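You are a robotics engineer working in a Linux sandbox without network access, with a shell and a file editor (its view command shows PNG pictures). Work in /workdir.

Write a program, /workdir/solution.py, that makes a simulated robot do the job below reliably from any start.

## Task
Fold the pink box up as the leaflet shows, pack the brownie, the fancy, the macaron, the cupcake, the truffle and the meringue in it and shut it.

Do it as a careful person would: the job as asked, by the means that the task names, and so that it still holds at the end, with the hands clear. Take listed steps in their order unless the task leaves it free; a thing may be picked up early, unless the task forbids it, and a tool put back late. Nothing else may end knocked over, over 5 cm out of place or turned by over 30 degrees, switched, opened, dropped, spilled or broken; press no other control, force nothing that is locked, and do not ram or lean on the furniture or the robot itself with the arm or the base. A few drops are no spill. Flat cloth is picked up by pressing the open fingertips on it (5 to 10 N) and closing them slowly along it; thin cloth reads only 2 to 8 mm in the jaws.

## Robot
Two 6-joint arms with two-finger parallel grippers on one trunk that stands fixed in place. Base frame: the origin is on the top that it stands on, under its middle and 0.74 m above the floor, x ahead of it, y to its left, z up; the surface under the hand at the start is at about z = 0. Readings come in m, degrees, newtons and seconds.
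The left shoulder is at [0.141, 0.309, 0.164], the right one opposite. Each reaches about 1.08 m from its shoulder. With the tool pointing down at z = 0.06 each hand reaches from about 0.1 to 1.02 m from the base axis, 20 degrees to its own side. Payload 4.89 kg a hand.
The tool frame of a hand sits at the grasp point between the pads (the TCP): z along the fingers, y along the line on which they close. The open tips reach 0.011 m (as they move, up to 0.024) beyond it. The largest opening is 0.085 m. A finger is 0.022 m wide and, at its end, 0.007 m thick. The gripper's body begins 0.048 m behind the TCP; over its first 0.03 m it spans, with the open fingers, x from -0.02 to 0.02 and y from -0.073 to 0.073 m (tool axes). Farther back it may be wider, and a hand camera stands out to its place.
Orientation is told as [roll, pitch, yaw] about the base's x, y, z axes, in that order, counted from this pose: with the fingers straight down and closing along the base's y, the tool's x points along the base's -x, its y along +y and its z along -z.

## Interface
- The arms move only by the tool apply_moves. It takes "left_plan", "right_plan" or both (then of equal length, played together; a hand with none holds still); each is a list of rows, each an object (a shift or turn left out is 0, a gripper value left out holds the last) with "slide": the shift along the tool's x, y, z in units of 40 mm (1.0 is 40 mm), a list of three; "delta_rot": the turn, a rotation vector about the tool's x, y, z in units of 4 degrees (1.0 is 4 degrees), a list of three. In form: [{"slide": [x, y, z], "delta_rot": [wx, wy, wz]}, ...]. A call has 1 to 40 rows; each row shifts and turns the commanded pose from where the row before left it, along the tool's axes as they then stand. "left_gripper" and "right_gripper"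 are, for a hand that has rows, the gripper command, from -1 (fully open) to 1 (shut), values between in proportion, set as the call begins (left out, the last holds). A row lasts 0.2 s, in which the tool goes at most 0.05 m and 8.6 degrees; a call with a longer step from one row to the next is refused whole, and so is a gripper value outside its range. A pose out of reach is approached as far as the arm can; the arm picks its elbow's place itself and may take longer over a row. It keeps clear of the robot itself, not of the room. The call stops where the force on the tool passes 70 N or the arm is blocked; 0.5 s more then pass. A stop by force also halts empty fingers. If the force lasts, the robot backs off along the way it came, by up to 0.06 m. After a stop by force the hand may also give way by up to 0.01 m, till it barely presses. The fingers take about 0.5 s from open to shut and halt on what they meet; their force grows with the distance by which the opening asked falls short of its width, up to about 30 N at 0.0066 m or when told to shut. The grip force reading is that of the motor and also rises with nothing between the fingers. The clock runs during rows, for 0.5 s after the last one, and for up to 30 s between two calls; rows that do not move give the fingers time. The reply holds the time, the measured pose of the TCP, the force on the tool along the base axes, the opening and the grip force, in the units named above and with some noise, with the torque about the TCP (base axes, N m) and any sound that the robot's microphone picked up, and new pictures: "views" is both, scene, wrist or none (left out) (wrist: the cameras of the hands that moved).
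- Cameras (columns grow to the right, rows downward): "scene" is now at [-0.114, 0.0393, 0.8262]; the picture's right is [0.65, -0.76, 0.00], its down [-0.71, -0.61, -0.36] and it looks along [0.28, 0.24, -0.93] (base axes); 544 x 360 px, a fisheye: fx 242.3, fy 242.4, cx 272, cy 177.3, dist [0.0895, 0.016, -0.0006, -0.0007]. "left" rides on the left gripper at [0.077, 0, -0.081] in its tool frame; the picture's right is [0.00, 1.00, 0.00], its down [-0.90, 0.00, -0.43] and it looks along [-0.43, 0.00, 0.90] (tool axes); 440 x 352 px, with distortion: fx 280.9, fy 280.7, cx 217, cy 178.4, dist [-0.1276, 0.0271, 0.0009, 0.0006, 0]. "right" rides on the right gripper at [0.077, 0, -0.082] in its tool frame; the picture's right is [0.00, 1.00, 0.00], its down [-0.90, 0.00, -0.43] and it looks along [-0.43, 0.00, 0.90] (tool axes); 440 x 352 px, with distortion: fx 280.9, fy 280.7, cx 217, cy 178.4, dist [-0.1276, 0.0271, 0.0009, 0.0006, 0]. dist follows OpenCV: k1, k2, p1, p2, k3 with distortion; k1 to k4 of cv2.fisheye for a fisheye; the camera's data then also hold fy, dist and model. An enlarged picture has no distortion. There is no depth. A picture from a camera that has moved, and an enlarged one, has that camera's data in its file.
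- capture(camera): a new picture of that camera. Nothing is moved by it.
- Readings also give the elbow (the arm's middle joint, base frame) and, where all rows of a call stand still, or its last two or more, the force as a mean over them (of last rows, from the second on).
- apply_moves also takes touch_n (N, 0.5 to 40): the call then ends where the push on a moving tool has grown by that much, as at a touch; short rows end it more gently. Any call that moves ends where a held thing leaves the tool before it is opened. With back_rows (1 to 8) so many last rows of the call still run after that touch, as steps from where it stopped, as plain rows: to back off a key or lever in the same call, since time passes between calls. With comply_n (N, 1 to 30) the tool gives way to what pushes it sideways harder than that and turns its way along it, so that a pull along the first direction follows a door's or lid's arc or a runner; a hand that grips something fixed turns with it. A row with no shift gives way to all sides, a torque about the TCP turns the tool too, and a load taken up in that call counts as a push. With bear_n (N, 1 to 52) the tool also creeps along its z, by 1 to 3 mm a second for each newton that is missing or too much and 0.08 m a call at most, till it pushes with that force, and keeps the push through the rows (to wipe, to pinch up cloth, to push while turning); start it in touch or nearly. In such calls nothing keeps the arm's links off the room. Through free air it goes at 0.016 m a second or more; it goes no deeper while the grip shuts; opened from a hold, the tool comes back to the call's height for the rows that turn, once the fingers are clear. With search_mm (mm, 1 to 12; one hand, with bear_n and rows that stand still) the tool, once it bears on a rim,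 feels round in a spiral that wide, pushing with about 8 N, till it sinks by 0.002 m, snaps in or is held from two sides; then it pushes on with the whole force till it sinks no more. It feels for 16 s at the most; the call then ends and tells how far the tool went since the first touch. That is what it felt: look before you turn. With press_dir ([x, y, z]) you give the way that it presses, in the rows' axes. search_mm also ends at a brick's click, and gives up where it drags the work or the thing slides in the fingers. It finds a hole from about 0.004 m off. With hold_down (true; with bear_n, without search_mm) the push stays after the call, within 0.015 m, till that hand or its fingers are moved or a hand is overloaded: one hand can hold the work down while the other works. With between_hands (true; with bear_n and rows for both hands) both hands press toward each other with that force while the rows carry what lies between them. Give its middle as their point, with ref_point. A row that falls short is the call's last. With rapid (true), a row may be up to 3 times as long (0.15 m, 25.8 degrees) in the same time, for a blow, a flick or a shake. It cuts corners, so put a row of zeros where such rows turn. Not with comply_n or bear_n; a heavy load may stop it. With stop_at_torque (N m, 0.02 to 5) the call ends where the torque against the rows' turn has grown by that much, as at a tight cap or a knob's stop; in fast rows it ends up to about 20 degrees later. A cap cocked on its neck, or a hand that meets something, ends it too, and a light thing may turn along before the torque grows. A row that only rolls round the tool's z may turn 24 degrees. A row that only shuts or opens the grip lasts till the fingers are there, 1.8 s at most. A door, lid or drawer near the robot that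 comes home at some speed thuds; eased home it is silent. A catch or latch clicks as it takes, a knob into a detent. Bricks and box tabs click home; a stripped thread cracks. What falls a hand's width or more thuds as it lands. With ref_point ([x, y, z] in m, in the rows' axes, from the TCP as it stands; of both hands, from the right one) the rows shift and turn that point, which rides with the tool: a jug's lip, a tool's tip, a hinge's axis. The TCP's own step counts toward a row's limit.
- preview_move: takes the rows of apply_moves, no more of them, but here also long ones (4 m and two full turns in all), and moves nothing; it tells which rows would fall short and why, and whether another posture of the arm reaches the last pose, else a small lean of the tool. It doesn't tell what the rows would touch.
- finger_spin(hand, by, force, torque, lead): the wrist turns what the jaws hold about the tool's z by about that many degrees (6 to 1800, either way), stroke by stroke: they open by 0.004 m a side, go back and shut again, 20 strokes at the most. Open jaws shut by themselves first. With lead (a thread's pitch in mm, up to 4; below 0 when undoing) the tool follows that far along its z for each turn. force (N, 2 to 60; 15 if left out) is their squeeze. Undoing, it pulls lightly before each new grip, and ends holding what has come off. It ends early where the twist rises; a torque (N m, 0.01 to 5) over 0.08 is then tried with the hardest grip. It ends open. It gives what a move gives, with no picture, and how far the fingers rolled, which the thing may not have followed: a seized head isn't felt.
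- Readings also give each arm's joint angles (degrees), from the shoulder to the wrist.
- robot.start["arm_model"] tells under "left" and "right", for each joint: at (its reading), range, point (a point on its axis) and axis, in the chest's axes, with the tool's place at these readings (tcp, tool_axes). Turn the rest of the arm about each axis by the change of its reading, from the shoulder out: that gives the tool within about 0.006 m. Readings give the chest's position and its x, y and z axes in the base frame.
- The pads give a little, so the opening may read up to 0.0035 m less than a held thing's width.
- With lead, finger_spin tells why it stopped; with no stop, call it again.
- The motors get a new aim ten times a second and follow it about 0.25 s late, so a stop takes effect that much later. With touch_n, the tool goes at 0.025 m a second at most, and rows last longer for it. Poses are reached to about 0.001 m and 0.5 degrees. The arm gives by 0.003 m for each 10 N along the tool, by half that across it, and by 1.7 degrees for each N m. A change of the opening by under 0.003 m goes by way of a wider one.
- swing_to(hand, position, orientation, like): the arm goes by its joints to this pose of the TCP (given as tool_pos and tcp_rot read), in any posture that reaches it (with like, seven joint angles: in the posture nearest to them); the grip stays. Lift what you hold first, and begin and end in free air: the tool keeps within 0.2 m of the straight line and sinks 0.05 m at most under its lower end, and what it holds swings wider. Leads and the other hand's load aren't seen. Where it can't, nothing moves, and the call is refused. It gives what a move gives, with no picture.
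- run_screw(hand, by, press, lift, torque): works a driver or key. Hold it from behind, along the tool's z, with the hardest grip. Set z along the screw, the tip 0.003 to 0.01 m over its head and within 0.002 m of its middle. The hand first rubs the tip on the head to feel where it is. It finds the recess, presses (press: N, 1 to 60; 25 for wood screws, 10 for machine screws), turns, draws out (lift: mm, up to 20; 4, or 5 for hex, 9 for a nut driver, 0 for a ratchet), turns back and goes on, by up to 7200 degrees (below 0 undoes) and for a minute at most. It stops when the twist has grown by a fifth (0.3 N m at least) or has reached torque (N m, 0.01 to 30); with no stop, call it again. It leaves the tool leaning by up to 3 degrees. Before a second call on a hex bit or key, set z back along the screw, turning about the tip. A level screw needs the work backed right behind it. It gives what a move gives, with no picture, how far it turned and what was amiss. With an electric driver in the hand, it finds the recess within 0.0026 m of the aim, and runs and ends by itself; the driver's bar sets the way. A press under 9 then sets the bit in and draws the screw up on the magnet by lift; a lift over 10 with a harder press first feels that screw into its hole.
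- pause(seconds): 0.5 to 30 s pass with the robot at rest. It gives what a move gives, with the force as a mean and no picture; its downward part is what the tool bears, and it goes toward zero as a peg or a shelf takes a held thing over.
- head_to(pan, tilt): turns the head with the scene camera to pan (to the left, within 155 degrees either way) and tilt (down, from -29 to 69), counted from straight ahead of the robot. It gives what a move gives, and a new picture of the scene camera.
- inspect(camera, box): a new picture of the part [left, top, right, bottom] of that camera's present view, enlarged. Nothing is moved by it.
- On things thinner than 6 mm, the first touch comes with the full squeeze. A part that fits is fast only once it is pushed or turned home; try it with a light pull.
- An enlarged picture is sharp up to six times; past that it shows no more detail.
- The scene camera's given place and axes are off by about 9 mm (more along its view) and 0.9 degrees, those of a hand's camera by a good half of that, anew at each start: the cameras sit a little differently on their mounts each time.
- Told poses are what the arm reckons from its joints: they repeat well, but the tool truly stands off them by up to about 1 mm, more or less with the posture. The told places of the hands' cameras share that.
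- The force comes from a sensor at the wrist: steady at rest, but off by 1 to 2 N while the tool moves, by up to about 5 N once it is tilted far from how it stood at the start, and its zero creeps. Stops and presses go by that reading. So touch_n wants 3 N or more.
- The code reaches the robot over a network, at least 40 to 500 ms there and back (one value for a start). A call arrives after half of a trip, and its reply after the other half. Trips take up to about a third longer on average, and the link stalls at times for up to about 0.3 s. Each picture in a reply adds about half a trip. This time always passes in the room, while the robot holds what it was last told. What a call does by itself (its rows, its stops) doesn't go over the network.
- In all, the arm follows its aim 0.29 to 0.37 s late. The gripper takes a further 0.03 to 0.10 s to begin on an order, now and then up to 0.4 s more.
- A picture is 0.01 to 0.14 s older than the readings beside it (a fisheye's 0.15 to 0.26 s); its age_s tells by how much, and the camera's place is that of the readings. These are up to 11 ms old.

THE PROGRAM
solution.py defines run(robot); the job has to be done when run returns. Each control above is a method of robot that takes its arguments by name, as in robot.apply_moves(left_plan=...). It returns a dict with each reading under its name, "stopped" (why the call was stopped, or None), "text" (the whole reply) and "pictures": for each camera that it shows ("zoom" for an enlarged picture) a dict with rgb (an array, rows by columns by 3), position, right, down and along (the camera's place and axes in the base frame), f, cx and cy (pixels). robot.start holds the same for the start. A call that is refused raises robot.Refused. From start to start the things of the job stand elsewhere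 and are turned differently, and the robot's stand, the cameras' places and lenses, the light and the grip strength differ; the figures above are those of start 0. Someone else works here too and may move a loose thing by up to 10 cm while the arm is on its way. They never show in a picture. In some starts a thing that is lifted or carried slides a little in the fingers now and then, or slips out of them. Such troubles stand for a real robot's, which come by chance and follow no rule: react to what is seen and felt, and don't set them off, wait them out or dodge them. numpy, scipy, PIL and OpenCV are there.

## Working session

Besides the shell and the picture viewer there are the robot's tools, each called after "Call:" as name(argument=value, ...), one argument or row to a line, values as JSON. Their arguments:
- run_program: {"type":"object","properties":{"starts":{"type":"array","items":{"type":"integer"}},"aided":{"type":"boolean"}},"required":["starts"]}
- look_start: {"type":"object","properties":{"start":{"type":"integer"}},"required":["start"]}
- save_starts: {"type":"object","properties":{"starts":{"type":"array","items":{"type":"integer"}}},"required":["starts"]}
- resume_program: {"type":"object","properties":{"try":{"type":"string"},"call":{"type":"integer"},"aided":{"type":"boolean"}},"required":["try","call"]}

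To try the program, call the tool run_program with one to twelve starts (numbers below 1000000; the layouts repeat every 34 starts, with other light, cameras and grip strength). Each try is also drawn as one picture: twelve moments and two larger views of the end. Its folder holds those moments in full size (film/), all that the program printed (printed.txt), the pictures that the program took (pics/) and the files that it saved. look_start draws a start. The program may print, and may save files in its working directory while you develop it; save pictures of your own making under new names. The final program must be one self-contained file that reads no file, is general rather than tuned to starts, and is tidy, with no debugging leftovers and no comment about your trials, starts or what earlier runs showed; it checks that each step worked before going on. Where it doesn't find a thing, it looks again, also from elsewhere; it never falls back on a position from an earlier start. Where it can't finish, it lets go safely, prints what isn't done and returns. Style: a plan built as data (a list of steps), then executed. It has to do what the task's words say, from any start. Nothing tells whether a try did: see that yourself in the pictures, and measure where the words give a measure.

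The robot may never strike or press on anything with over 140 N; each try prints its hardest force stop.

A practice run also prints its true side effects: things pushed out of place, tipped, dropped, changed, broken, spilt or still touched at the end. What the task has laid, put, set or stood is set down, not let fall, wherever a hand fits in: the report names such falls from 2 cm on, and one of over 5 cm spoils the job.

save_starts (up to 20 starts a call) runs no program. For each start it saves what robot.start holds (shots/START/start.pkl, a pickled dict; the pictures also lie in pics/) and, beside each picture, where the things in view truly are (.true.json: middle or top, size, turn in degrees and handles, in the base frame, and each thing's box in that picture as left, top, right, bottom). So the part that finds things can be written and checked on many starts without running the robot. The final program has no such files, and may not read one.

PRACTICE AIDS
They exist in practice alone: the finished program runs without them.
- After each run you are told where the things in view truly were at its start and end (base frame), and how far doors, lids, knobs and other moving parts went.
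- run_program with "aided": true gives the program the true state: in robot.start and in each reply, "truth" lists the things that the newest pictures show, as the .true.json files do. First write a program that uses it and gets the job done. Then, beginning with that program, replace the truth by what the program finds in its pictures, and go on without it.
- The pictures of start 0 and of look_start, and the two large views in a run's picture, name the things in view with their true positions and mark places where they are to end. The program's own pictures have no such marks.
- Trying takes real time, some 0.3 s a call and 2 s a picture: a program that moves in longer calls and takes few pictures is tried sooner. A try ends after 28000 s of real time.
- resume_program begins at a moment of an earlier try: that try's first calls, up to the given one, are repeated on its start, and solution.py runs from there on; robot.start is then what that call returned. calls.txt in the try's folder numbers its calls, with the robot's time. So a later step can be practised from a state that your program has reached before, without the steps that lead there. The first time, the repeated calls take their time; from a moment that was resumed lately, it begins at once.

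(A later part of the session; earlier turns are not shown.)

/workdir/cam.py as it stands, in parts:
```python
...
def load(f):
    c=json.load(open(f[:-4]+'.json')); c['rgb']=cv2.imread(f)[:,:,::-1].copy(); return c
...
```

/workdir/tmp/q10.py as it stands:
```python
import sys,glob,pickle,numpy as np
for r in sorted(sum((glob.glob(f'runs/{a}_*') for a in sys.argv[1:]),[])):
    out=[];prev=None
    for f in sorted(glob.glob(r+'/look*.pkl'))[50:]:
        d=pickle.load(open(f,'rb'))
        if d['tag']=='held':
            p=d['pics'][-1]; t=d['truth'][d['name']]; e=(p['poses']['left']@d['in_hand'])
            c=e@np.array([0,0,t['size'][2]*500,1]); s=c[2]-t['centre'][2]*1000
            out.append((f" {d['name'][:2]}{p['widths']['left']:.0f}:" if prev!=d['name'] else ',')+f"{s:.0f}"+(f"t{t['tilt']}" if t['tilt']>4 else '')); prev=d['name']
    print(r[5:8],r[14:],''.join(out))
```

```bash
cd /workdir && cat src/d_eyes.py
```

```text
# ---------------------------------------------------------------- pictures


class Picture:
    """An undistorted picture, with its camera's pose and the robot's capsules at that moment."""

    def __init__(self, camera, shot, capsules, radii):
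        self.camera = camera
        self.lens = np.array([[shot["f"], 0, shot["cx"]], [0, shot.get("fy") or shot["f"], shot["cy"]], [0, 0, 1]])
        self.rgb = np.float32(shot["rgb"])
        if np.any(shot.get("dist")):
            self.rgb = cv2.undistort(self.rgb, self.lens, np.array(shot["dist"]))
        axes = np.transpose([shot["right"], shot["down"], shot["along"]])
        self.pose = self.told = frame(np.multiply(shot["position"], 1000), axes)
        own = segment_gaps(capsules, self.pose[:3, 3] + np.outer((0, 1), UP)) < radii + 4
        self.capsules, self.radii = capsules[~own], radii[~own]

    def mount(self, error):
        """Corrects the camera's pose: a shift and a turn on its mount, and a shift of what carries it."""
        shift, twist = error[:6].reshape(2, 3) @ (np.eye(3) if self.camera == "scene" else self.told[:3, :3].T)
        self.pose = frame(self.told[:3, 3] + shift + error[6:], turn(twist, 1) @ self.told[:3, :3])
        return self

    def local(self, points):
        return (points - self.pose[:3, 3]) @ self.pose[:3, :3]

    def pixels(self, points):
        seen = self.local(points) @ self.lens.T
        return seen[..., :2] / np.maximum(seen[..., 2:], 1)

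    def rays(self, pixels):
        """The ways from the camera through pixels, scaled to a depth of 1."""
        return np.insert(pixels, 2, 1, -1) @ (self.pose[:3, :3] @ np.linalg.inv(self.lens)).T

    def points(self, pixels, height=0):
        rays = self.rays(pixels)
        return self.pose[:3, 3] + rays * (self.pose[2, 3] - height) / np.maximum(-rays[..., 2:], 0.05)

    def shows(self, points):
        """Whether points lie in the picture, and not behind the robot."""
        pixels = self.pixels(points)
        shown = (pixels > 4).all(-1) & (pixels < np.array(self.rgb.shape[1::-1]) - 5).all(-1)
        lines = np.stack(np.broadcast_arrays(self.pose[:3, 3], points[shown]), 1)
        shown[shown] = (segment_gaps(lines[:, None], self.capsules) > self.radii).all(1)
        return shown

    def grid(self, step):
        rows, columns = self.rgb.shape[:2]
        return np.stack(np.meshgrid(np.arange(0, columns, step), np.arange(0, rows, step)), -1) + (step - 1) / 2

    def unhidden(self, height):
        """For each pixel, how far it sees past the robot down to this height: from 0 to 1."""
        return cv2.resize(np.float32(self.shows(self.points(self.grid(8), height))), self.rgb.shape[1::-1])

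    def depths(self, pixels, outlines):
        """At what depth each pixel meets the nearest of these flat, convex outlines."""
        corners, rays = outlines - self.pose[:3, 3], self.rays(pixels)
        fans = np.cross(corners, np.roll(corners, -1, 1))
        normals = fans.sum(1)
        heights = dot(normals, corners[:, 0])
        inside = ((fans * np.sign(heights)[:, None, None]) @ rays.T >= 0).all(1)
        return np.where(inside, heights[:, None] / (normals @ rays.T + 1e-9), np.inf).min(0)


def read(image, pixels):
    """The values of an image at an (n, m, 2) array of pixels; 0 outside it."""
    return cv2.remap(image, np.float32(pixels), None, cv2.INTER_LINEAR)


def pinkness(rgb):
    """About 0 on the table and on the robot, and over PINK on the card, also where glare makes it pale."""
    return np.log(rgb + 12) @ np.float32([1, -2, 1]) * np.clip(rgb[..., 1] / 90 - 0.3, 1, 2)


# ---------------------------------------------------------------- finding the box

PINK = 0.24
MOUNT_ERROR = {"scene": np.repeat([7, 0.6, 1], 3), **dict.fromkeys(HANDS, np.repeat([3.5, 0.35, 0.6], 3))}
Match = namedtuple("Match", "picture chosen faces pixels normals scale support")


def on_card(point, panels=PANELS.values()):
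    return any(cv2.pointPolygonTest(np.float32(p.outline), tuple(map(float, point)), False) >= 0 for p in panels)


def rim_samples():
    """Along all outlines: the panel's number, a point, the way out of the panel, and whether it is a cut edge."""
    samples = []
    for number, panel in enumerate(PANELS.values()):
        corners = np.array(panel.outline, float)
        for a, b in zip(corners, np.roll(corners, -1, 0)):
            out = np.array([b[1] - a[1], a[0] - b[0]]) / norm(b - a)
            count = int(norm(b - a) / (6 if "ear" in list(PANELS)[number] else 11))
            for point in a + np.outer((np.arange(count) + 0.5) / max(count, 1), b - a):
                samples.append((number, (*point, 0, 1), (*out, 0, 0), not on_card(point + out)))
    return [np.array(column) for column in zip(*samples)]


def face_samples():
    samples = [(number, (x, y, 0, 1)) for number, panel in enumerate(PANELS.values())
               for x in range(-138, 139, 23) for y in range(-320, 186, 22) if on_card((x, y), [panel])]
    return [np.array(column) for column in zip(*samples)]


RIM_PANEL, RIM_POINT, RIM_OUT, RIM_CUT = rim_samples()
FACE_PANEL, FACE_POINT = face_samples()
CORNERS = np.array([[(*p.outline[min(i, len(p.outline) - 1)], 0, 1) for i in range(7)] for p in PANELS.values()])


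def box_poses(place, angles):
    return (on_table(*place) @ np.array(list(panel_poses(angles).values())))[:, :3]


def each(poses, vectors):
    return np.einsum("nij,n...j->n...i", poses, vectors)


def match_rim(picture, poses, reach):
    """Looks across each edge of the model that should show, up to reach mm off, for where the pink ends."""
    frames = poses[RIM_PANEL]
    middles, outs = each(frames, RIM_POINT), each(frames, RIM_OUT)
    sight = picture.pose[:3, 3] - middles
    # The pink ends on the card's near face at a cut, but goes on round a crease.
    face = np.sign(dot(sight, frames[:, :, 2])) * np.where(RIM_CUT, 1, -np.sign(dot(sight, outs)))
    faces = RIM_POINT + CARD / 2 * (np.outer(face, (0, 0, 1, 0)) + RIM_OUT * ~RIM_CUT[:, None] / 2)
    points = each(frames, faces)
    pixels, depth = picture.pixels(points), np.maximum(picture.local(points)[:, 2], 1)
    normals = (picture.pixels(points + np.cross(frames[:, :, 2], outs)) - pixels)[:, ::-1] * (1, -1)
    normals *= (np.sign(dot(normals, picture.pixels(points + outs) - pixels)) / (norm(normals) + 1e-9))[:, None]
    scale = picture.lens[0, 0] / depth
    inner, at, *outer = (picture.depths(pixels + normals * (side * (1 + scale))[:, None], each(poses, CORNERS))
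                         for side in (-1, 0, 1, 3))
    bare = np.isinf(outer).all(0)
    cut_shows = RIM_CUT & (CARD * scale * dot(outs, sight) / norm(sight) > 0.7) & (middles[:, 2] > 5) & (reach < 8)
    in_front = (at > depth - np.where(RIM_CUT, 0.5, 3)) & (inner > depth - 25) & np.isfinite(inner)
    chosen = (depth > 50) & in_front & (bare | cut_shows)
    chosen[chosen] = picture.shows(points[chosen])
    faces, pixels, normals, scale = faces[chosen], pixels[chosen], normals[chosen], scale[chosen]
    if not chosen.any():
        return Match(picture, chosen, faces, pixels, normals, scale, scale)
    step = np.maximum(reach * scale / 12, 0.5)[:, None]
    offsets = np.arange(-15, 16) * step
    colours = read(picture.rgb, pixels[:, None] + normals[:, None] * offsets[..., None])
    colours = cv2.blur(colours, (3, 1))
    pink, tint = pinkness(colours), colours @ (1, -2, 1)
    before, after = np.maximum(pink[:, :-6], pink[:, 1:-5]), np.minimum(pink[:, 5:-1], pink[:, 6:])
    evidence = np.clip((1 - after / np.maximum(before, PINK) - 0.12) / 0.25, 0, 1) * (before > PINK)
    slope = np.where(bare[chosen, None], tint[:, 1:-3] - tint[:, 3:-1], pink[:, 1:-3] - pink[:, 3:-1])
    left, peak, right = slope[:, :-2], slope[:, 1:-1], slope[:, 2:]
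    found = offsets[:, 3:-3] + step * np.clip((right - left) / (4 * peak - 2 * left - 2 * right + 1e-6), -0.5, 0.5)
    merit = evidence * (peak >= np.maximum(left, right)) * np.exp(-2 * (found / (reach * scale[:, None])) ** 2)
    best = found[np.arange(len(found)), merit.argmax(1)]
    return Match(picture, chosen, faces, pixels + normals * best[:, None], normals, scale, merit.max(1))


def misfit(matches, poses):
    """How far, in mm, the model's edges lie off those that were found."""
    return np.concatenate([
        dot(m.picture.pixels(each(poses[RIM_PANEL[m.chosen]], m.faces)) - m.pixels, m.normals) / m.scale * (m.support > 0.15)
        for m in matches])


def edges_seen(pictures, place, angles, reach=4):
    """The length of edge, in cm, that shows where the model has it, and the length that should.

    Edges of the model that fall on one another in a picture count once.
    """
    poses, seen, due = box_poses(place, angles), 0, 1
    for picture in pictures:
        m = match_rim(picture, poses, reach)
        apart = (m.pixels[:, None] - m.pixels) / m.scale[:, None]
        crowd = np.clip(1 - norm(apart) / 10, 0, 1) * np.clip(2 - np.abs(dot(apart, m.normals)) / 1.5, 0, 1)
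        seen, due = seen + (m.support / crowd.sum(0)).sum(), due + (1 / crowd.sum(0)).sum()
    return seen, due


def share_seen(pictures, place, angles):
    return np.divide(*edges_seen(pictures, place, angles))


def agreement(pictures, place, angles):
    return np.dot(edges_seen(pictures, place, angles), (1, -0.4))


def fit_rim(pictures, model, values, spreads, reaches):
    """Tunes the values that model(values) turns into the panels' poses, till the edges fit the pictures."""
    start = values
    for reach in reaches:
        poses = model(values)
        matches = [match_rim(picture, poses, reach) for picture in pictures]

        def errors(values):
            off = misfit(matches, model(values))
            return np.append(off / (1 + (5 * off / reach) ** 2) ** 0.35, (values - start) / spreads)

        values = least_squares(errors, values, x_scale=spreads, ftol=1e-3, max_nfev=8).x
    return values


def fit_box(pictures, place, angles, free=(), reaches=(12, 6, 3)):
    """The place, and the angles with those of the free creases tuned, that fit the pictures best."""
    def tuned(values):
        return values[:3], {**angles, **dict(zip(free, values[3:]))}

    values = np.array([*place, *(angles[name] for name in free)], float)
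    spreads = np.array([15, 15, 5] + [5] * len(free), float)
    return tuned(fit_rim(pictures, lambda v: box_poses(*tuned(v)), values, spreads, reaches))


def search_box(picture, angles, yaws):
    """The place near the robot where the box would cover most pink and least else."""
    pink = pinkness(cv2.GaussianBlur(picture.rgb, (0, 0), 1.5)) > PINK
    value = cv2.GaussianBlur(np.float32(np.where(pink, 1, -picture.unhidden(0))), (0, 0), 4)
    shifts = np.array([(x, y, 0) for x in range(-110, 300, 12) for y in range(-380, -20, 12)])
    scores = np.array([read(value, picture.pixels(each(box_poses((0, 0, yaw), angles)[FACE_PANEL], FACE_POINT)
                                                  + shifts[:, None])).sum(1) for yaw in yaws])
    row, column = np.unravel_index(scores.argmax(), scores.shape)
    return np.array([*shifts[column, :2], yaws[row]], float)


def likely_shapes(name):
    """The crease angles that a panel, with what hangs on it, may have once it has been worked on."""
    if name.endswith("side"):
        return [{name: a, name[:-4] + "front ear": ears, name[:-4] + "back ear": ears}
                for a in range(0, 103, 3) for ears in ((0, -20, -41) if a > 55 else (0,))] + [{name: a} for a in range(75, 103, 3)]
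    if name == "front wall":
        return [{name: a, "wall top": top, "inner wall": inner} for a in range(0, 91, 2)
                for top, inner in ((0, 0), (1, 11), (45, 45))]
    if name == "lid":
        ajar = [(wall, lid) for wall in (20, 30, 40, 45, 50, 55, 65, 75, 84) for lid in range(0, 70, 4)]
        return ([{"back wall": wall, "lid": lid, "lid flap": 50} for wall, lid in [(0, 0)] + ajar]
                + [{"back wall": 88, "lid": lid, "lid flap": 87} for lid in range(93, 77, -2)])
    return [{name: a} for a in range(-84 if name.endswith("ear") else 0, 112, 3)]


# ---------------------------------------------------------------- finding the other things

# Logarithms of red over green, of blue over green and of brightness, each less that of the table.
TONES = {
    "table": (0, 0, 0), "shadow": (0, -0.01, -0.7), "black": (-0.06, 0.06, -1.3), "white": (-0.1, 0.08, 0.35),
    "grey": (-0.14, 0.13, -0.2), "blue": (-0.28, 0.22, -0.3), "pink": (0.18, 0.2, 0), "green": (-0.26, -0.16, 0),
    "mint": (-0.24, -0.05, 0.25), "yellow": (-0.04, -0.26, 0.1), "cream": (-0.1, -0.15, 0.42),
    "orange": (0.12, -0.3, -0.1), "chocolate": (0.23, -0.09, -0.8),
}
# The tones that mark a thing out, those of its trimming, the radius of its corners, and its
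# profile as pairs of a height and a share of its full width.
Look = namedtuple("Look", "tones trimming corner profile")
LOOKS = {
    "brownie": Look(["chocolate"], ["white", "grey"], 2, [(0, 1), (21.5, 0.99)]),
    "fancy": Look(["yellow", "cream"], ["pink", "orange"], 7, [(13, 1.04), (23, 0.93)]),
    "macaron": Look(["green", "mint"], [], 20.5, [(0, 0.8), (7, 1.04), (20.5, 1), (23, 0.8)]),
    "cupcake": Look(["orange", "blue"], ["pink"], 20, [(0, 0.71), (18.5, 1), (28, 0.74), (37, 0.2)]),
    "truffle": Look(["chocolate"], ["orange"], 15.5, [(0, 0.72), (13, 1.04), (22.5, 0.82), (26, 0.4)]),
    "meringue": Look(["white", "grey"], [], 20, [(3, 0.98), (13, 0.88), (31, 0.12)]),
    "plug": Look(["white", "grey"], ["black"], 34, [(0, 1), (4, 1), (27, 0.1)]),
}
SIZES = {"plug": (68, 68), **{name: sweet[:2] for name, sweet in SWEETS.items()}}
RINGS = np.array([0.35, 0.6, 0.8, 0.9, 0.96, 1.04, 1.1, 1.2, 1.35])
RECOGNISED = 0.48


def body_points(name):
    around = np.array([(cos(a), sin(a)) for a in np.arange(7.5, 360, 15)])
    corner = LOOKS[name].corner
    ring = np.sign(around) * (np.divide(SIZES[name], 2) - corner) + corner * around
    return np.array([(*point * share, z) for z, share in LOOKS[name].profile for point in ring])


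def tone(rgb):
    return np.log(rgb + 12) @ np.float32([[1, 0, 1 / 3], [-1, -1, 1 / 3], [0, 1, 1 / 3]])


def table_tone(pictures):
    tones = []
    for picture in pictures:
        points, colours = picture.points(picture.grid(8)), read(picture.rgb, picture.grid(8))
        near = (np.abs(points[..., :2] - (160, 0)) < (220, 500)).all(-1)
        tones.append(tone(colours[near & picture.shows(points) & (pinkness(colours) < PINK)]))
    return np.median(np.concatenate(tones), 0)


class Sighting:
    """Looks for one thing in one picture."""

    def __init__(self, name, picture, table):
        self.name, self.picture, self.body = name, picture, body_points(name)
        tones = tone(cv2.GaussianBlur(picture.rgb, (0, 0), 0.8)) - table
        odds = {key: np.exp(-norm((tones - value) * np.float32([60, 60, 7]))) for key, value in TONES.items()}
        total = sum(odds.values())
        own, trimming = (sum(odds[key] for key in keys) / total for keys in LOOKS[name][:2])
        self.layers = np.float32(tones * (2, 2, 1)), np.float32(own), np.float32(own + trimming)

    def merit(self, pose):
        """Near 1 where the thing's tones fill its outline and end sharply there."""
        hull = cv2.convexHull(np.float32(self.picture.pixels(carry(pose, self.body))))[:, 0]
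        hull = np.append(hull, hull[:1], 0)
        run = np.append(0, np.cumsum(norm(np.diff(hull, axis=0))))
        rim = np.transpose([np.interp(np.arange(96) / 96 * run[-1], run, part) for part in hull.T])
        rings = rim.mean(0) + (rim - rim.mean(0)) * RINGS[:, None, None]
        tones, own, fitting = (read(layer, rings) for layer in self.layers)
        filled = fitting[:5].mean() * min(own[:5].mean() / 0.12, 1) - own[5:].mean()
        sharp = np.tanh(norm(tones[[3, 4]] - tones[[6, 5]]) / 0.4).mean()
        return filled * (0.55 + 0.7 * sharp)

    def settle(self, place):
        """The best place close to this one, and its merit."""
        cornered = 2 * LOOKS[self.name].corner < SIZES[self.name][1]
        shifts, yaws = ((-6, 0, 6), range(0, 180, 20)) if cornered else (range(-12, 13, 4), [0])
        fits = []
        for again in range(3):
            starts = [np.array([place[0] + x, place[1] + y, yaw + 7 * again]) for x in shifts for y in shifts for yaw in yaws]
            start = max(starts, key=lambda start: self.merit(on_table(*start)))
            simplex = start + np.array([(-2, -2, 0), (3, 0, 0), (0, 3, 0), (0, 0, 8)])
            best = minimize(lambda place: -self.merit(on_table(*place * (1, 1, cornered))), start, method="Nelder-Mead",
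                            options={"initial_simplex": simplex, "xatol": 0.2, "fatol": 1e-3, "maxfev": 120})
            place = best.x * (1, 1, cornered)
            fits.append((place, -best.fun))
            if not 0.2 < -best.fun < 0.8:
                break
        return max(fits, key=lambda fit: fit[1])

    def search(self, middle, span, free):
        """The best place within span of middle for which free(points) holds, and its merit."""
        ground = np.stack(np.meshgrid(*(np.arange(m - span, m + span, 2) for m in middle[:2]), [15]), -1)[:, :, 0]
        plan = np.uint8(read(self.layers[1], self.picture.pixels(ground)) > 0.5)
        plan = cv2.morphologyEx(plan, cv2.MORPH_CLOSE, np.ones((3, 3)))
        for outline in cv2.findContours(plan, cv2.RETR_LIST, cv2.CHAIN_APPROX_SIMPLE)[0]:
            if np.ptp(outline, 0).max() < 40:
                cv2.fillConvexPoly(plan, cv2.convexHull(outline), 1)
        near, far = (cv2.GaussianBlur(np.float32(plan), (0, 0), SIZES[self.name][1] / n) for n in (7, 3.5))
        blobs = near - far
        peaks = (blobs == cv2.dilate(blobs, np.ones((11, 11)))) & (blobs > 0.06)
        peaks[peaks] = free(ground[peaks])
        spots = ground[peaks][np.argsort(-blobs[peaks])[:6]]
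        return max(map(self.settle, spots), key=lambda fit: fit[1], default=(None, 0))


def fit_border(pictures, paleness, pale, dark, middle, spans):
    """The place where each of a model's pale points most surely shows paler than its dark neighbour."""
    images = [cv2.GaussianBlur(9 + tone(p.rgb) @ np.float32(paleness), (0, 0), 1) for p in pictures]
    spans, steps = np.array(spans, float), np.array([9.0, 12.0, 2.5])
    for _ in range(4):
        axes = [np.arange(-span, span + step / 2, step) for span, step in zip(spans, steps)]
        places = middle + np.stack(np.meshgrid(*axes), -1).reshape(-1, 3)
        turns = Rotation.from_rotvec(np.outer(places[:, 2], UP), degrees=True).as_matrix()
        sides = [np.einsum("nij,mj->nmi", turns, side) + places[:, None] * (1, 1, 0) for side in (pale, dark)]
        merits = 0
        for picture, image in zip(pictures, images):
            a, b = (read(image, picture.pixels(side)) for side in sides)
            merits = merits + (np.tanh((a - b) / 0.3) * (np.minimum(a, b) > 2)).mean(1)
        middle, spans, steps = places[merits.argmax()], steps * 1.5, steps / 2
        pale, dark = (5 * pale + dark) / 6, (pale + 5 * dark) / 6
    return middle, merits.max()


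def find_leaflet(picture):
    half, slope = LEAFLET_SIZE[1] / 2, np.array([sin(LEAFLET_SLOPE), 0, cos(LEAFLET_SLOPE)])
    border = [((0, y, 0), slope) for y in np.linspace(15 - half, half - 15, 16)]
    border += [(slope * up + (0, side * half, 0), (0, -side, 0)) for up in range(15, 130, 15) for side in (1, -1)]
    points, inward = np.moveaxis(border, 1, 0)
    return fit_border([picture], (-1, 1, 1), points + 10 * inward, points - 10 * inward, (350, -170, 0), (130, 300, 20))


def find_wall(pictures, leaflet):
    """The table's far edge, from where it shows to either side of the leaflet."""
    points = np.array([(0, y, 0) for y in range(-760, 480, 20) if abs(y - 1.25 * leaflet[1]) > 310])
    return fit_border(pictures, (-2, 2, 0), points + (14, 0, 0), points - (14, 0, 0), (650, 0, 0), (150, 0, 2.5))


# ---------------------------------------------------------------- what the robot knows of the table

BOX_GROUND = (-250, -500), (330, 60)
SWEET_GROUND = (-100, -130), (620, 540)
LEAFLET_GROUND = (200, -620), (760, 200)


class Eyes:
    """Takes pictures and keeps track of the box, its creases and the sweets."""

    def __init__(self, robot, arms):
        self.robot, self.arms = robot, arms
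        self.mounts = {camera: np.zeros(9) for camera in MOUNT_ERROR}
        self.tables = {}  # the table's tone in each camera
        self.fisheye = None
        self.place = None  # x, y and yaw of the box
        self.angles = {}
        self.worked = set()  # panels that a hand has been at
        self.fixed = set()  # creases that are locked
        self.sweets = {}  # x, y and yaw of each
        self.slip = 0  # how far the held sweet has slid down in the fingers

    def view(self, camera, ground=BOX_GROUND):
        """A picture from a hand, or an enlarged one of a part of the table from the head."""
        if camera == "scene":
            lens = self.fisheye
            corners = np.array([(x, y, 0) for x, _ in ground for _, y in ground]) / 1000 - lens["position"]
            corners = corners @ np.transpose([lens["right"], lens["down"], lens["along"]])
            pixels = cv2.fisheye.distortPoints((corners[:, :2] / corners[:, 2:])[None], np.eye(3), np.array(lens["dist"]))[0]
            pixels = np.clip(pixels * lens["f"] + (lens["cx"], lens["cy"]), 0, np.subtract(lens["rgb"].shape[1::-1], 1))
            shot = self.robot.inspect(camera=camera, box=[int(p) for p in (*pixels.min(0), *pixels.max(0))])["pictures"]["zoom"]
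        else:
            self.robot.pause(seconds=0.5)
            shot = self.robot.capture(camera=camera)["pictures"][camera]
        return Picture(camera, shot, *self.arms.body()).mount(self.mounts[camera])

    def box_views(self):
        return [self.view("scene")] + [self.view(hand) for hand in HANDS if self.arms.aim[hand][2, 3] < 250]

    def survey(self, pan):
        """Finds the flat blank and all round it with the head's camera."""
        self.fisheye = self.robot.head_to(pan=pan, tilt=68)["pictures"]["scene"]
        picture = self.view("scene")
        self.place = search_box(picture, {}, np.arange(-180, 180, 4))
        self.accept([picture], *self.locate([picture]))
        self.see_surroundings()

    def see_surroundings(self):
        pictures = [self.view("scene", ground) for ground in (SWEET_GROUND, LEAFLET_GROUND)]
        self.tables["scene"] = table_tone(pictures[:1])
        leaflet, clearly = find_leaflet(pictures[1])
        wall, plainly = find_wall(pictures, leaflet)
        if clearly < 0.4 or plainly < 0.15:
            raise Trouble("the leaflet and the wall behind it are not to be seen")
        self.arms.leaflet, self.arms.wall = leaflet - (3, 0, 0), wall + (6, 0, 0)
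        self.find_sweets(pictures[0])

    def calibrate(self, views):
        """Finds how the cameras sit from pictures of the flat blank."""
        def model(values):
            self.mounts = dict(zip(MOUNT_ERROR, values[3:].reshape(3, 9)))
            for picture in pictures:
                picture.mount(self.mounts[picture.camera])
            return box_poses(values[:3], {})

        pictures, earlier = views + [self.view("scene")], self.mounts
        values = fit_rim(pictures, model, np.append(self.place, np.zeros(27)),
                         np.concatenate([(50, 50, 10), *MOUNT_ERROR.values()]), (50, 35, 20, 10, 5, 3, 3))
        model(values)
        if min(share_seen([picture], values[:3], {}) for picture in pictures) < 0.4:
            self.mounts = earlier
            raise Trouble("the pictures of the blank do not agree")
        self.tables["left"] = table_tone([view for view in views if view.camera == "left"])
        self.accept(pictures, values[:3], {})
        self.see_surroundings()

    def loose(self, angles):
        return [name for name, angle in angles.items() if abs(angle) > 5 and name not in self.fixed]

    def locate(self, pictures):
        """Fits the box where it is expected and, if it does not show well there, wherever it may have got to."""
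        def fitted(place):
            place = fit_box(pictures[:1], place, self.angles, reaches=(24, 12))[0]
            return fit_box(pictures, place, self.angles, self.loose(self.angles), (9, 5, 3))

        fits = [fitted(self.place)]
        if share_seen(pictures, *fits[0]) < 0.7:
            fits.append(fitted(search_box(pictures[0], self.angles, self.place[2] + np.arange(-60, 61, 4))))
        return max(fits, key=lambda fit: agreement(pictures, *fit))

    def accept(self, pictures, place, angles):
        seen, due = edges_seen(pictures, place, angles, 7)
        self.quality = seen / due, due
        if seen < max(0.4 * due, 12):
            raise Trouble("the box does not show as it should")
        self.place = place
        self.arms.edges = box_edges(place, self.angles)

    def see_box(self, *names):
        """Measures where the box is, and how the named panels stand."""
        pictures = self.box_views()
        place, angles = self.locate(pictures)
        for name in names:
            shapes = sorted(likely_shapes(name), key=lambda shape: -agreement(pictures, place, {**self.angles, **shape}))
            rivals = []
            for shape in shapes:
                if len(rivals) < 4 and all(abs(shape[name] - rival[name]) > 6 for rival in rivals):
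                    rivals.append({**self.angles, **shape})
            place, angles = max((fit_box(pictures, place, rival, self.loose(rival), (7, 5, 3)) for rival in rivals),
                                key=lambda fit: agreement(pictures, *fit))
            self.angles = angles
        self.accept(pictures, place, angles)

    def find_box(self):
        """Measures the box anew, with each panel that has been worked on and is not locked."""
        worked = {*self.worked, *self.loose(self.angles)} - self.fixed - {"wall top", "inner wall", "back wall"}
        self.see_box(*(["lid"] if "lid" in worked else [name for name in PANELS if name in worked]))

    def fix(self, angles):
        self.angles.update(angles)
        self.fixed.update(angles)

    def clear_ground(self, picture, points):
        """Whether points of the table are in plain view: not behind the robot, the leaflet or the wall."""
        sight = np.linspace(points, picture.pose[:3, 3], 40)
        return picture.shows(points) & (self.arms.to_furniture(sight).min(0) > 0) & (points[:, 0] > -190)

    def find_sweets(self, picture):
        """Notes each thing that the picture shows. What the head does not show counts as lost."""
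        middle = picture.points(picture.lens[:2, 2])
        found = {name: Sighting(name, picture, self.tables[picture.camera]).search(middle, 520, partial(self.clear_ground, picture))
                 for name in LOOKS}
        if picture.camera == "scene":
            self.sweets = {}
        for name, (place, merit) in found.items():
            if merit > RECOGNISED and not any(m > merit and norm((p - place)[:2]) < 20 for p, m in found.values()):
                self.sweets[name] = place

    def see_sweet(self, name):
        """Where the left hand's camera shows a sweet, near where it was last; None if it does not."""
        picture = self.view("left")
        sighting = Sighting(name, picture, self.tables["left"])
        place, merit = sighting.search(self.sweets.pop(name), 160, lambda points: self.arms.to_furniture(points) > 0)
        self.quality = merit, 0
        if merit > RECOGNISED:
            self.sweets[name] = place
        return self.sweets.get(name)

    def holds(self, name, in_hand):
        """Whether a sweet shows in the left hand's fingers, off the table."""
        sighting, pose = Sighting(name, self.view("left"), self.tables["left"]), self.arms.pose("left")
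        merit, self.slip = max((sighting.merit(raised(pose @ frame((x, y, 0)) @ in_hand, -slip)), slip)
                               for slip in range(-2, 20, 2) for x in (-2, 0, 2) for y in range(-6, 7, 2))
        self.quality = merit, self.slip
        return merit > 0.33 and self.slip < (pose @ in_hand)[2, 3] - 7
```

```bash
cd /workdir && cat log.py dev.py; ls runs | tail -15; ls runs/071* | head -30
```

```text
# ---- dev: real eyes, with their errors printed and their pictures saved
import pickle,time
ab=lambda k:''.join(w[0] for w in k.split())
_Picture,_Eyes,SHOTS=Picture,Eyes,[]
class Picture(_Picture):
    def __init__(s,cam,shot,*a):
        super().__init__(cam,shot,*a); A=JOB[0].arms
        SHOTS.append({**shot,'rgb':cv2.imencode('.png',shot['rgb'])[1],'cam':cam,'poses':{h:A.pose(h) for h in HANDS},'widths':{h:A.opening(h) for h in HANDS}})
class Eyes(_Eyes):
    n=0
    def record(s,tag,**k):
        R=s.robot; s.n+=1; pickle.dump(dict(tag=tag,pics=SHOTS[:],truth=dict(R.T),place=R.place() if R.T else s.place,angles=R.angles(),est=(s.place,s.angles,s.sweets),mounts=s.mounts,tables=s.tables,fixed=s.fixed,worked=s.worked,furn=(s.arms.leaflet,s.arms.wall),t=s.arms.reply['time_s'],**k),open(f'look{s.n:03d}.pkl','wb')); SHOTS.clear()
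    def err(s,n):
        t=s.robot.T.get(n)
        if n not in s.sweets or not t: return np.full(3,np.nan) if t or n not in s.sweets else np.zeros(3)
        e=s.sweets[n]-(t['centre'][0]*1000,t['centre'][1]*1000,t['yaw']); per={'brownie':180,'fancy':90}.get(n); e[2]=(e[2]+per/2)%per-per/2 if per else 0; return e
    def berr(s): return s.place-s.robot.place() if s.robot.T else np.zeros(3)
    def see_surroundings(s):
        try: super().see_surroundings()
        finally: s.record('survey'); print(f' #{s.n} around',s.berr(),' '.join(f'{norm(s.err(n)[:2]):.0f}' for n in SWEETS))
    def see_box(s,*names):
        g=s.place,dict(s.angles)
        try: super().see_box(*names)
        finally:
            s.record('box',name=names,guess=g); e=s.berr(); A=s.robot.angles()
            if any(A and abs(s.angles[n]-A.get(n,0))>4 and A.get(n) or n in s.worked and s.angles[n]<{'front wall':38,'lid flap':44}.get(n,89) for n in names) or norm(e*(1,1,2))>4 or s.quality[0]<.7: print(f' #{s.n} {s.arms.reply["time_s"]:.0f}s',e if A else s.place,f'q{s.quality[0]:.2f}',*[f"{ab(n)}{s.angles[n]:.0f}"+(f"/{A.get(n,0):.0f}" if A else '') for n in names])
    def see_sweet(s,n):
        g=s.sweets[n]; r=super().see_sweet(n); s.record('sweet',name=n,guess=g)
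        if not norm(s.err(n)*(1,1,.5))<3.6 or s.quality[0]<.65: print(f' #{s.n} {n} z{s.arms.aim["left"][2,3]:.0f}',s.err(n),f'q{s.quality[0]:.2f}')
        return r
    def holds(s,n,in_hand):
        r=super().holds(n,in_hand); s.record('held',name=n,in_hand=in_hand); t=s.robot.T.get(n); z=t['foot_top_z'][0]*1000 if t else 99
        if not r or z<6 or s.quality[0]<.6 or s.quality[1]>6: print(f' #{s.n} holds {n} {r} q{s.quality[0]:.2f} slip{s.quality[1]} z{z:.0f} o{s.arms.opening("left"):.1f} g{s.arms.reply["left_grasp_force"]}')
        return r
_run,_co,JOB=run,carry_out,[None]
def carry_out(job,step):
    JOB[0]=job; job.robot.quiet=not step.goal.startswith(LOUD); return _co(job,step)
GR=[]; _g=Arms.grip; _p=Job.pick
def grip(s,h):
    f=_g(s,h); GR.append(f'{f:.1f}'.lstrip('0')); return f
def pick(s,n):
    GR.append('|'+n[:2]); return _p(s,n)
Arms.grip=grip; Job.pick=pick
def run(robot): _run(Spy(robot,True)); print(re.sub(r' \.[01] \|',' |',' '.join(GR)))
LOUD=('none',)
# ---- dev helpers (truth printing)
np.set_printoptions(precision=1,suppress=True,linewidth=200)
class Spy:
    def __init__(s,robot,quiet=False):
        s.r=robot; s.start=robot.start; s.Refused=robot.Refused; s.T={}; s.seen=[]; s.quiet=quiet; s.last={}
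        if 'left_tool_pos' not in s.start: s.start=robot.pause(seconds=.5)
        s.note(s.start)
    def note(s,r):
        if r.get('truth'): s.seen=[t['name'] for t in r['truth']]
        for t in r.get('truth') or []: s.T[t['name']]=t
        return r
    def place(s):
        x=s.T['pink box']; return np.array([x['centre'][0]*1000,x['centre'][1]*1000,x['yaw']%360-180])
    def angles(s): return {k[9:]:t['now'] for k,t in s.T.items() if 'now' in t and k.startswith('pink box')}
    def moved(s,k):
        v=s.T[k]['now']
        if abs(v-s.last.get(k,0))>0.9: s.last[k]=v; return True
    def state(s):
        if 'pink box' not in s.T: return ''
        ab=lambda k:''.join(w[0] for w in k[9:].split())
        return ('' if 'pink box' in s.seen else '?')+f"B{s.place()} t{s.T['pink box']['tilt']} "+' '.join(f"{ab(k)}={s.T[k]['now']:.0f}" for k in s.seen if 'now' in s.T[k] and s.moved(k))
    def show(s,r,k):
        if s.quiet and (not r['stopped'] or 'left the tool' in r['stopped'] and len(k['left_plan'] if 'left_plan' in k else '12345')<5) and ('heard' not in r['text'] or 'heard: click, click' in r['text']): return
        ex=[l for l in r['text'].split('\n') if not l.startswith(('left_','right_','chest','head','time_s','right joints','left joints','pictures'))]
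        if ex: print('  !!',[e[:70] for e in ex])
        o=''.join(f" {h[0].upper()}{len(k[h+'_plan']) if h+'_plan' in k else ''} o{r[h+'_opening']*1000:.1f} g{r[h+'_grasp_force']:.1f} F{[round(f) for f in r[h+'_wrist_force']]}" for h in ('left','right') if h+'_plan' in k)
        print(' '.join((f"{r['time_s']:.0f}"+o.replace(', ',',')+' '+s.state()).split()))
    def apply_moves(s,**k):
        r=s.note(s.r.apply_moves(**k)); s.show(r,k); return r
    def pause(s,**k):
        r=s.note(s.r.pause(**k)); s.show(r,k); return r
    def preview_move(s,**k):
        r=s.r.preview_move(**k)
        if 'short' in r['text']: print('  preview:',re.sub(r'row (\d+, )+','',r['text'])[:110].replace('\n',' '))
        return r
    def __getattr__(s,n):
        f=getattr(s.r,n); return lambda **k:s.note(f(**k))
070_start49
070_start52
070_start56
071_start68
071_start69
071_start70
071_start71
071_start72
071_start73
071_start74
071_start75
071_start76
071_start77
071_start78
071_start79
runs/071_start68:
calls.txt
film
film.png
look001.pkl
look002.pkl
look003.pkl
look004.pkl
look005.pkl
look006.pkl
look007.pkl
look008.pkl
look009.pkl
look010.pkl
look011.pkl
look012.pkl
look013.pkl
look014.pkl
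look015.pkl
look016.pkl
look017.pkl
look018.pkl
look019.pkl
look020.pkl
look021.pkl
look022.pkl
look023.pkl
look024.pkl
look025.pkl
look026.pkl
```

```bash
cd /workdir && cat runs/071_start71/printed.txt | cut -c1-400; ls runs/071_start71 | grep -v look; head -5 runs/071_start71/calls.txt | cut -c1-300; for s in 68 69 70 72 73 74 75 76 77 78 79; do echo $s $(tail -1 runs/071_start$s/printed.txt); done
```

```text
 #1 around [33.1 13.1  1.2] 26 21 26 19 14 25
 #2 around [-0.7  1.5 -0.5] 2 1 2 2 2 1
 #73 holds brownie False q-0.00 slip2 z0 o31.2 g0.1
Could not pack the brownie: the brownie has slipped out of the fingers.
 #74 holds brownie False q-0.00 slip6 z0 o31.2 g0.1
 #75 around [ 0.8  0.5 -0.1] 1 1 2 2 2 1
The box is folded, packed and shut.
.0 |br 2.6 2.3 |br .0 .0 .1 .9 .3 .7 1.5 1.2 |fa 1.2 1.6 |ma 3.0 2.9 |cu .1 .2 .5 1.2 .8 |tr 1.8 1.7 |tr 1.1 1.4 |me .5 2.1 2.1 .1
calls.txt
film
film.png
pics
printed.txt
solution.py
1 1.1 s apply_moves
2 2.3 s preview_move
3 8.5 s apply_moves
4 10.2 s head_to
5 10.7 s inspect
68 .1 |br .7 1.5 1.2 |fa .9 1.3 |ma 1.9 2.0 |ma 2.2 2.8 |cu 2.1 2.0 |tr .0 1.1 1.2 |me .0 .0 .0 .8 .7 .1
69 .1 |br 1.1 1.1 |fa 2.0 1.8 |ma .7 .4 2.5 2.8 |cu 1.8 2.1 |tr 1.7 1.7 |me .4 2.1 1.7 .1
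70 .0 |br 1.6 1.1 |fa 2.2 1.9 |ma 2.4 2.5 |cu 2.4 2.4 |tr .1 1.2 1.1 |me .3 .0 .1 .6 1.8 1.4 .1
72 |fa 1.8 1.9 .1 |br 1.0 1.4 |fa 1.4 1.3 |ma 3.5 3.3 |cu 3.7 3.2 |cu 1.6 1.2 |tr .7 2.2 2.0 |me .2 .3 .8 1.3 .1
73 .0 |br .5 3.2 3.1 |fa 1.2 1.0 |ma .9 .8 |cu 2.8 2.5 |tr 1.3 1.3 |me 1.0 1.1 .1
74 .0 |br 1.4 1.5 |fa 1.2 1.1 |ma .7 .5 1.4 1.3 |cu 1.3 1.0 |tr .3 1.0 1.2 |me .0 .1 1.1 .8 .0
75 .1 |br 1.2 1.0 |fa 1.6 1.3 |ma 2.1 2.2 |cu 1.4 1.5 |tr .6 1.3 1.3 |me .1 .0 .3 2.0 2.2 .1
76 .1 |br 1.2 .9 |fa .7 6.1 6.4 |ma .3 2.4 2.4 |cu 1.5 1.3 |tr .0 .1 1.9 2.0 |me .0 1.2 1.2 .0
77 .0 |br 1.4 1.3 |fa 1.1 .8 |ma 2.8 2.7 |cu 2.0 1.4 |tr .1 1.2 .9 |me .1 .1 1.9 1.7 .1
78 .1 |br 1.3 1.3 |fa 1.2 1.0 |ma 2.1 1.8 |cu 1.2 1.3 |tr .0 .7 2.1 1.4 |me 1.2 1.0 .1
79 .0 |br 1.4 1.6 |fa 1.2 .9 |ma .1 .3 1.4 1.5 |cu 1.4 1.2 |tr .1 .9 1.2 |me .0 .1 .4 .1 .0 1.0 .1 1.7 1.7 .1
```

```bash
cd /workdir; cat e15.py | head -60
```

```text
def run(robot):
    R=Spy(robot,True); job=Job(R); A=job.arms; E=job.eyes; job.survey(); R.show=lambda r,k:None
    print('strength',A.grip('left')); p=A.aim['left']; out=[]
    for w in (40,39.5,39,39,38,36.5,37,38,34,33.9,33.8):
        t=A.reply['time_s']; A.move({'left':rest(p,1)},{'left':w}); out.append(f"{w}:{A.opening('left'):.1f}/{A.reply['time_s']-t:.1f}s")
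    print(*out)
    for name in SWEETS:
        if name not in R.T: continue
        for _ in range(2):
            t=R.T[name]; E.sweets[name]=np.array([t['centre'][0]*1000,t['centre'][1]*1000,t['yaw']]); g=job.best_grip(name); pose=job.grasp_pose(g,E.sweets[name],g.yaw)
            A.travel({**PARKED,'left':raised(pose,70)},{'left':g.width+18}); A.move({'left':[(raised(pose,40),10)]*3}); R.capture(camera='left')
            if R.T[name]['centre']==t['centre']: break
        A.move({'left':[(pose,10)]}); out=[]; A.move({'left':rest(pose,2)},{'left':g.width+4})
        for d in np.arange(0,6,.4):
            told=A.move({'left':rest(pose,1)},{'left':g.width-d}); f=np.mean([R.pause(seconds=.5)['left_grasp_force'] for _ in range(3)])
            out.append(f"{f:.1f}"+'!'*told.count('left the tool'))
            if f>(2.5 if name=='meringue' else 4): break
        print(name,g.lean,*out,A.opening('left'))
        A.move({'left':rest(pose,2)+[(raised(pose,70),20)]},{'left':g.width+18}); R.capture(camera='left')
```

```bash
cd /workdir && python3 -c "
import pickle,glob
for f in sorted(glob.glob('runs/071_start71/look*.pkl')):
    d=pickle.load(open(f,'rb'))
    if d.get('name') in ('brownie','cupcake'):
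        t=d['truth'][d['name']]; print(f[-7:-4],d['tag'],round(d['t']),{k:v for k,v in t.items() if k not in('box','handles')})
" | cut -c1-250; grep -n "" runs/071_start71/calls.txt | tail -1; cat e12.py; cat q10.py
```

```text
068 sweet 765 {'name': 'brownie', 'centre': [0.348, 0.095, 0.011], 'size': [0.046, 0.034, 0.022], 'yaw': -62.0, 'tilt': 0, 'foot_top_z': [0.0, 0.022]}
069 sweet 769 {'name': 'brownie', 'centre': [0.348, 0.095, 0.011], 'size': [0.046, 0.034, 0.022], 'yaw': -62.0, 'tilt': 0, 'foot_top_z': [0.0, 0.022]}
070 sweet 775 {'name': 'brownie', 'centre': [0.348, 0.095, 0.011], 'size': [0.046, 0.034, 0.022], 'yaw': -62.0, 'tilt': 0, 'foot_top_z': [0.0, 0.022]}
071 held 789 {'name': 'brownie', 'centre': [0.349, 0.096, 0.025], 'size': [0.046, 0.034, 0.022], 'yaw': -62.0, 'tilt': 0, 'foot_top_z': [0.014, 0.036]}
073 held 803 {'name': 'brownie', 'centre': [0.348, 0.096, 0.011], 'size': [0.046, 0.034, 0.022], 'yaw': -62.0, 'tilt': 0, 'foot_top_z': [0.0, 0.022]}
074 held 803 {'name': 'brownie', 'centre': [0.348, 0.096, 0.011], 'size': [0.046, 0.034, 0.022], 'yaw': -62.0, 'tilt': 0, 'foot_top_z': [0.0, 0.022]}
077 sweet 827 {'name': 'brownie', 'centre': [0.348, 0.096, 0.011], 'size': [0.046, 0.034, 0.022], 'yaw': -62.0, 'tilt': 0, 'foot_top_z': [0.0, 0.022]}
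078 sweet 832 {'name': 'brownie', 'centre': [0.348, 0.096, 0.011], 'size': [0.046, 0.034, 0.022], 'yaw': -62.0, 'tilt': 0, 'foot_top_z': [0.0, 0.022]}
079 sweet 838 {'name': 'brownie', 'centre': [0.348, 0.096, 0.011], 'size': [0.046, 0.034, 0.022], 'yaw': -62.0, 'tilt': 0, 'foot_top_z': [0.0, 0.022]}
080 held 901 {'name': 'brownie', 'centre': [0.349, 0.095, 0.026], 'size': [0.046, 0.034, 0.022], 'yaw': -63.0, 'tilt': 0, 'foot_top_z': [0.015, 0.037]}
082 held 914 {'name': 'brownie', 'centre': [0.094, -0.14, 0.088], 'size': [0.046, 0.034, 0.022], 'yaw': -180.0, 'tilt': 0, 'foot_top_z': [0.077, 0.099]}
083 sweet 929 {'name': 'brownie', 'centre': [0.095, -0.136, 0.013], 'size': [0.046, 0.034, 0.022], 'yaw': -180.0, 'tilt': 0, 'foot_top_z': [0.002, 0.024]}
098 sweet 1048 {'name': 'cupcake', 'centre': [0.42, 0.401, 0.018], 'size': [0.04, 0.04, 0.037], 'yaw': -161.0, 'tilt': 0, 'foot_top_z': [0.0, 0.037]}
099 sweet 1052 {'name': 'cupcake', 'centre': [0.42, 0.401, 0.018], 'size': [0.04, 0.04, 0.037], 'yaw': -161.0, 'tilt': 0, 'foot_top_z': [0.0, 0.037]}
100 sweet 1060 {'name': 'cupcake', 'centre': [0.42, 0.401, 0.018], 'size': [0.04, 0.04, 0.037], 'yaw': -161.0, 'tilt': 0, 'foot_top_z': [0.0, 0.037]}
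101 held 1100 {'name': 'cupcake', 'centre': [0.419, 0.401, 0.033], 'size': [0.04, 0.04, 0.037], 'yaw': -162.0, 'tilt': 0, 'foot_top_z': [0.015, 0.051]}
103 held 1113 {'name': 'cupcake', 'centre': [0.167, -0.235, 0.096], 'size': [0.04, 0.04, 0.037], 'yaw': 168.0, 'tilt': 0, 'foot_top_z': [0.077, 0.114]}
104 sweet 1128 {'name': 'cupcake', 'centre': [0.168, -0.232, 0.02], 'size': [0.04, 0.04, 0.037], 'yaw': 168.0, 'tilt': 0, 'foot_top_z': [0.002, 0.039]}
865:865 1389.0 s inspect

def run(robot):
    R=Spy(robot,True); job=Job(R); A=job.arms; E=job.eyes; job.survey(); job.calibrate(); R.show=lambda r,k:None
    sg=A.steady_grip; out=[]; print('strength',A.grip('left'))
    def steady(h):
        f=sg(h); out.append(f'{f:.1f}'); return f
    A.steady_grip=steady
    for name in SWEETS:
        out.clear()
        for again in range(2):
            try:
                g=job.pick(name); pose=job.held[1]; out[-1]='L'+out[-1]
                for _ in range(4 if name in('brownie','cupcake') else 1):
                    A.travel({'left':frame((130,-150,130),hand_axes(-60))}); A.travel({'left':raised(pose,58)})
                R.capture(camera='left'); s=58-R.T[name]['foot_top_z'][0]*1000
                out.append(f"C{sg('left'):.1f}"+f' s{s:.0f}'*(s>2)+' |'); job.put(pose)
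            except Trouble as t:
                out.append(str(t)); job.held=None; job.recover()
        print(name[:2],*out)cat: q10.py: No such file or directory
```

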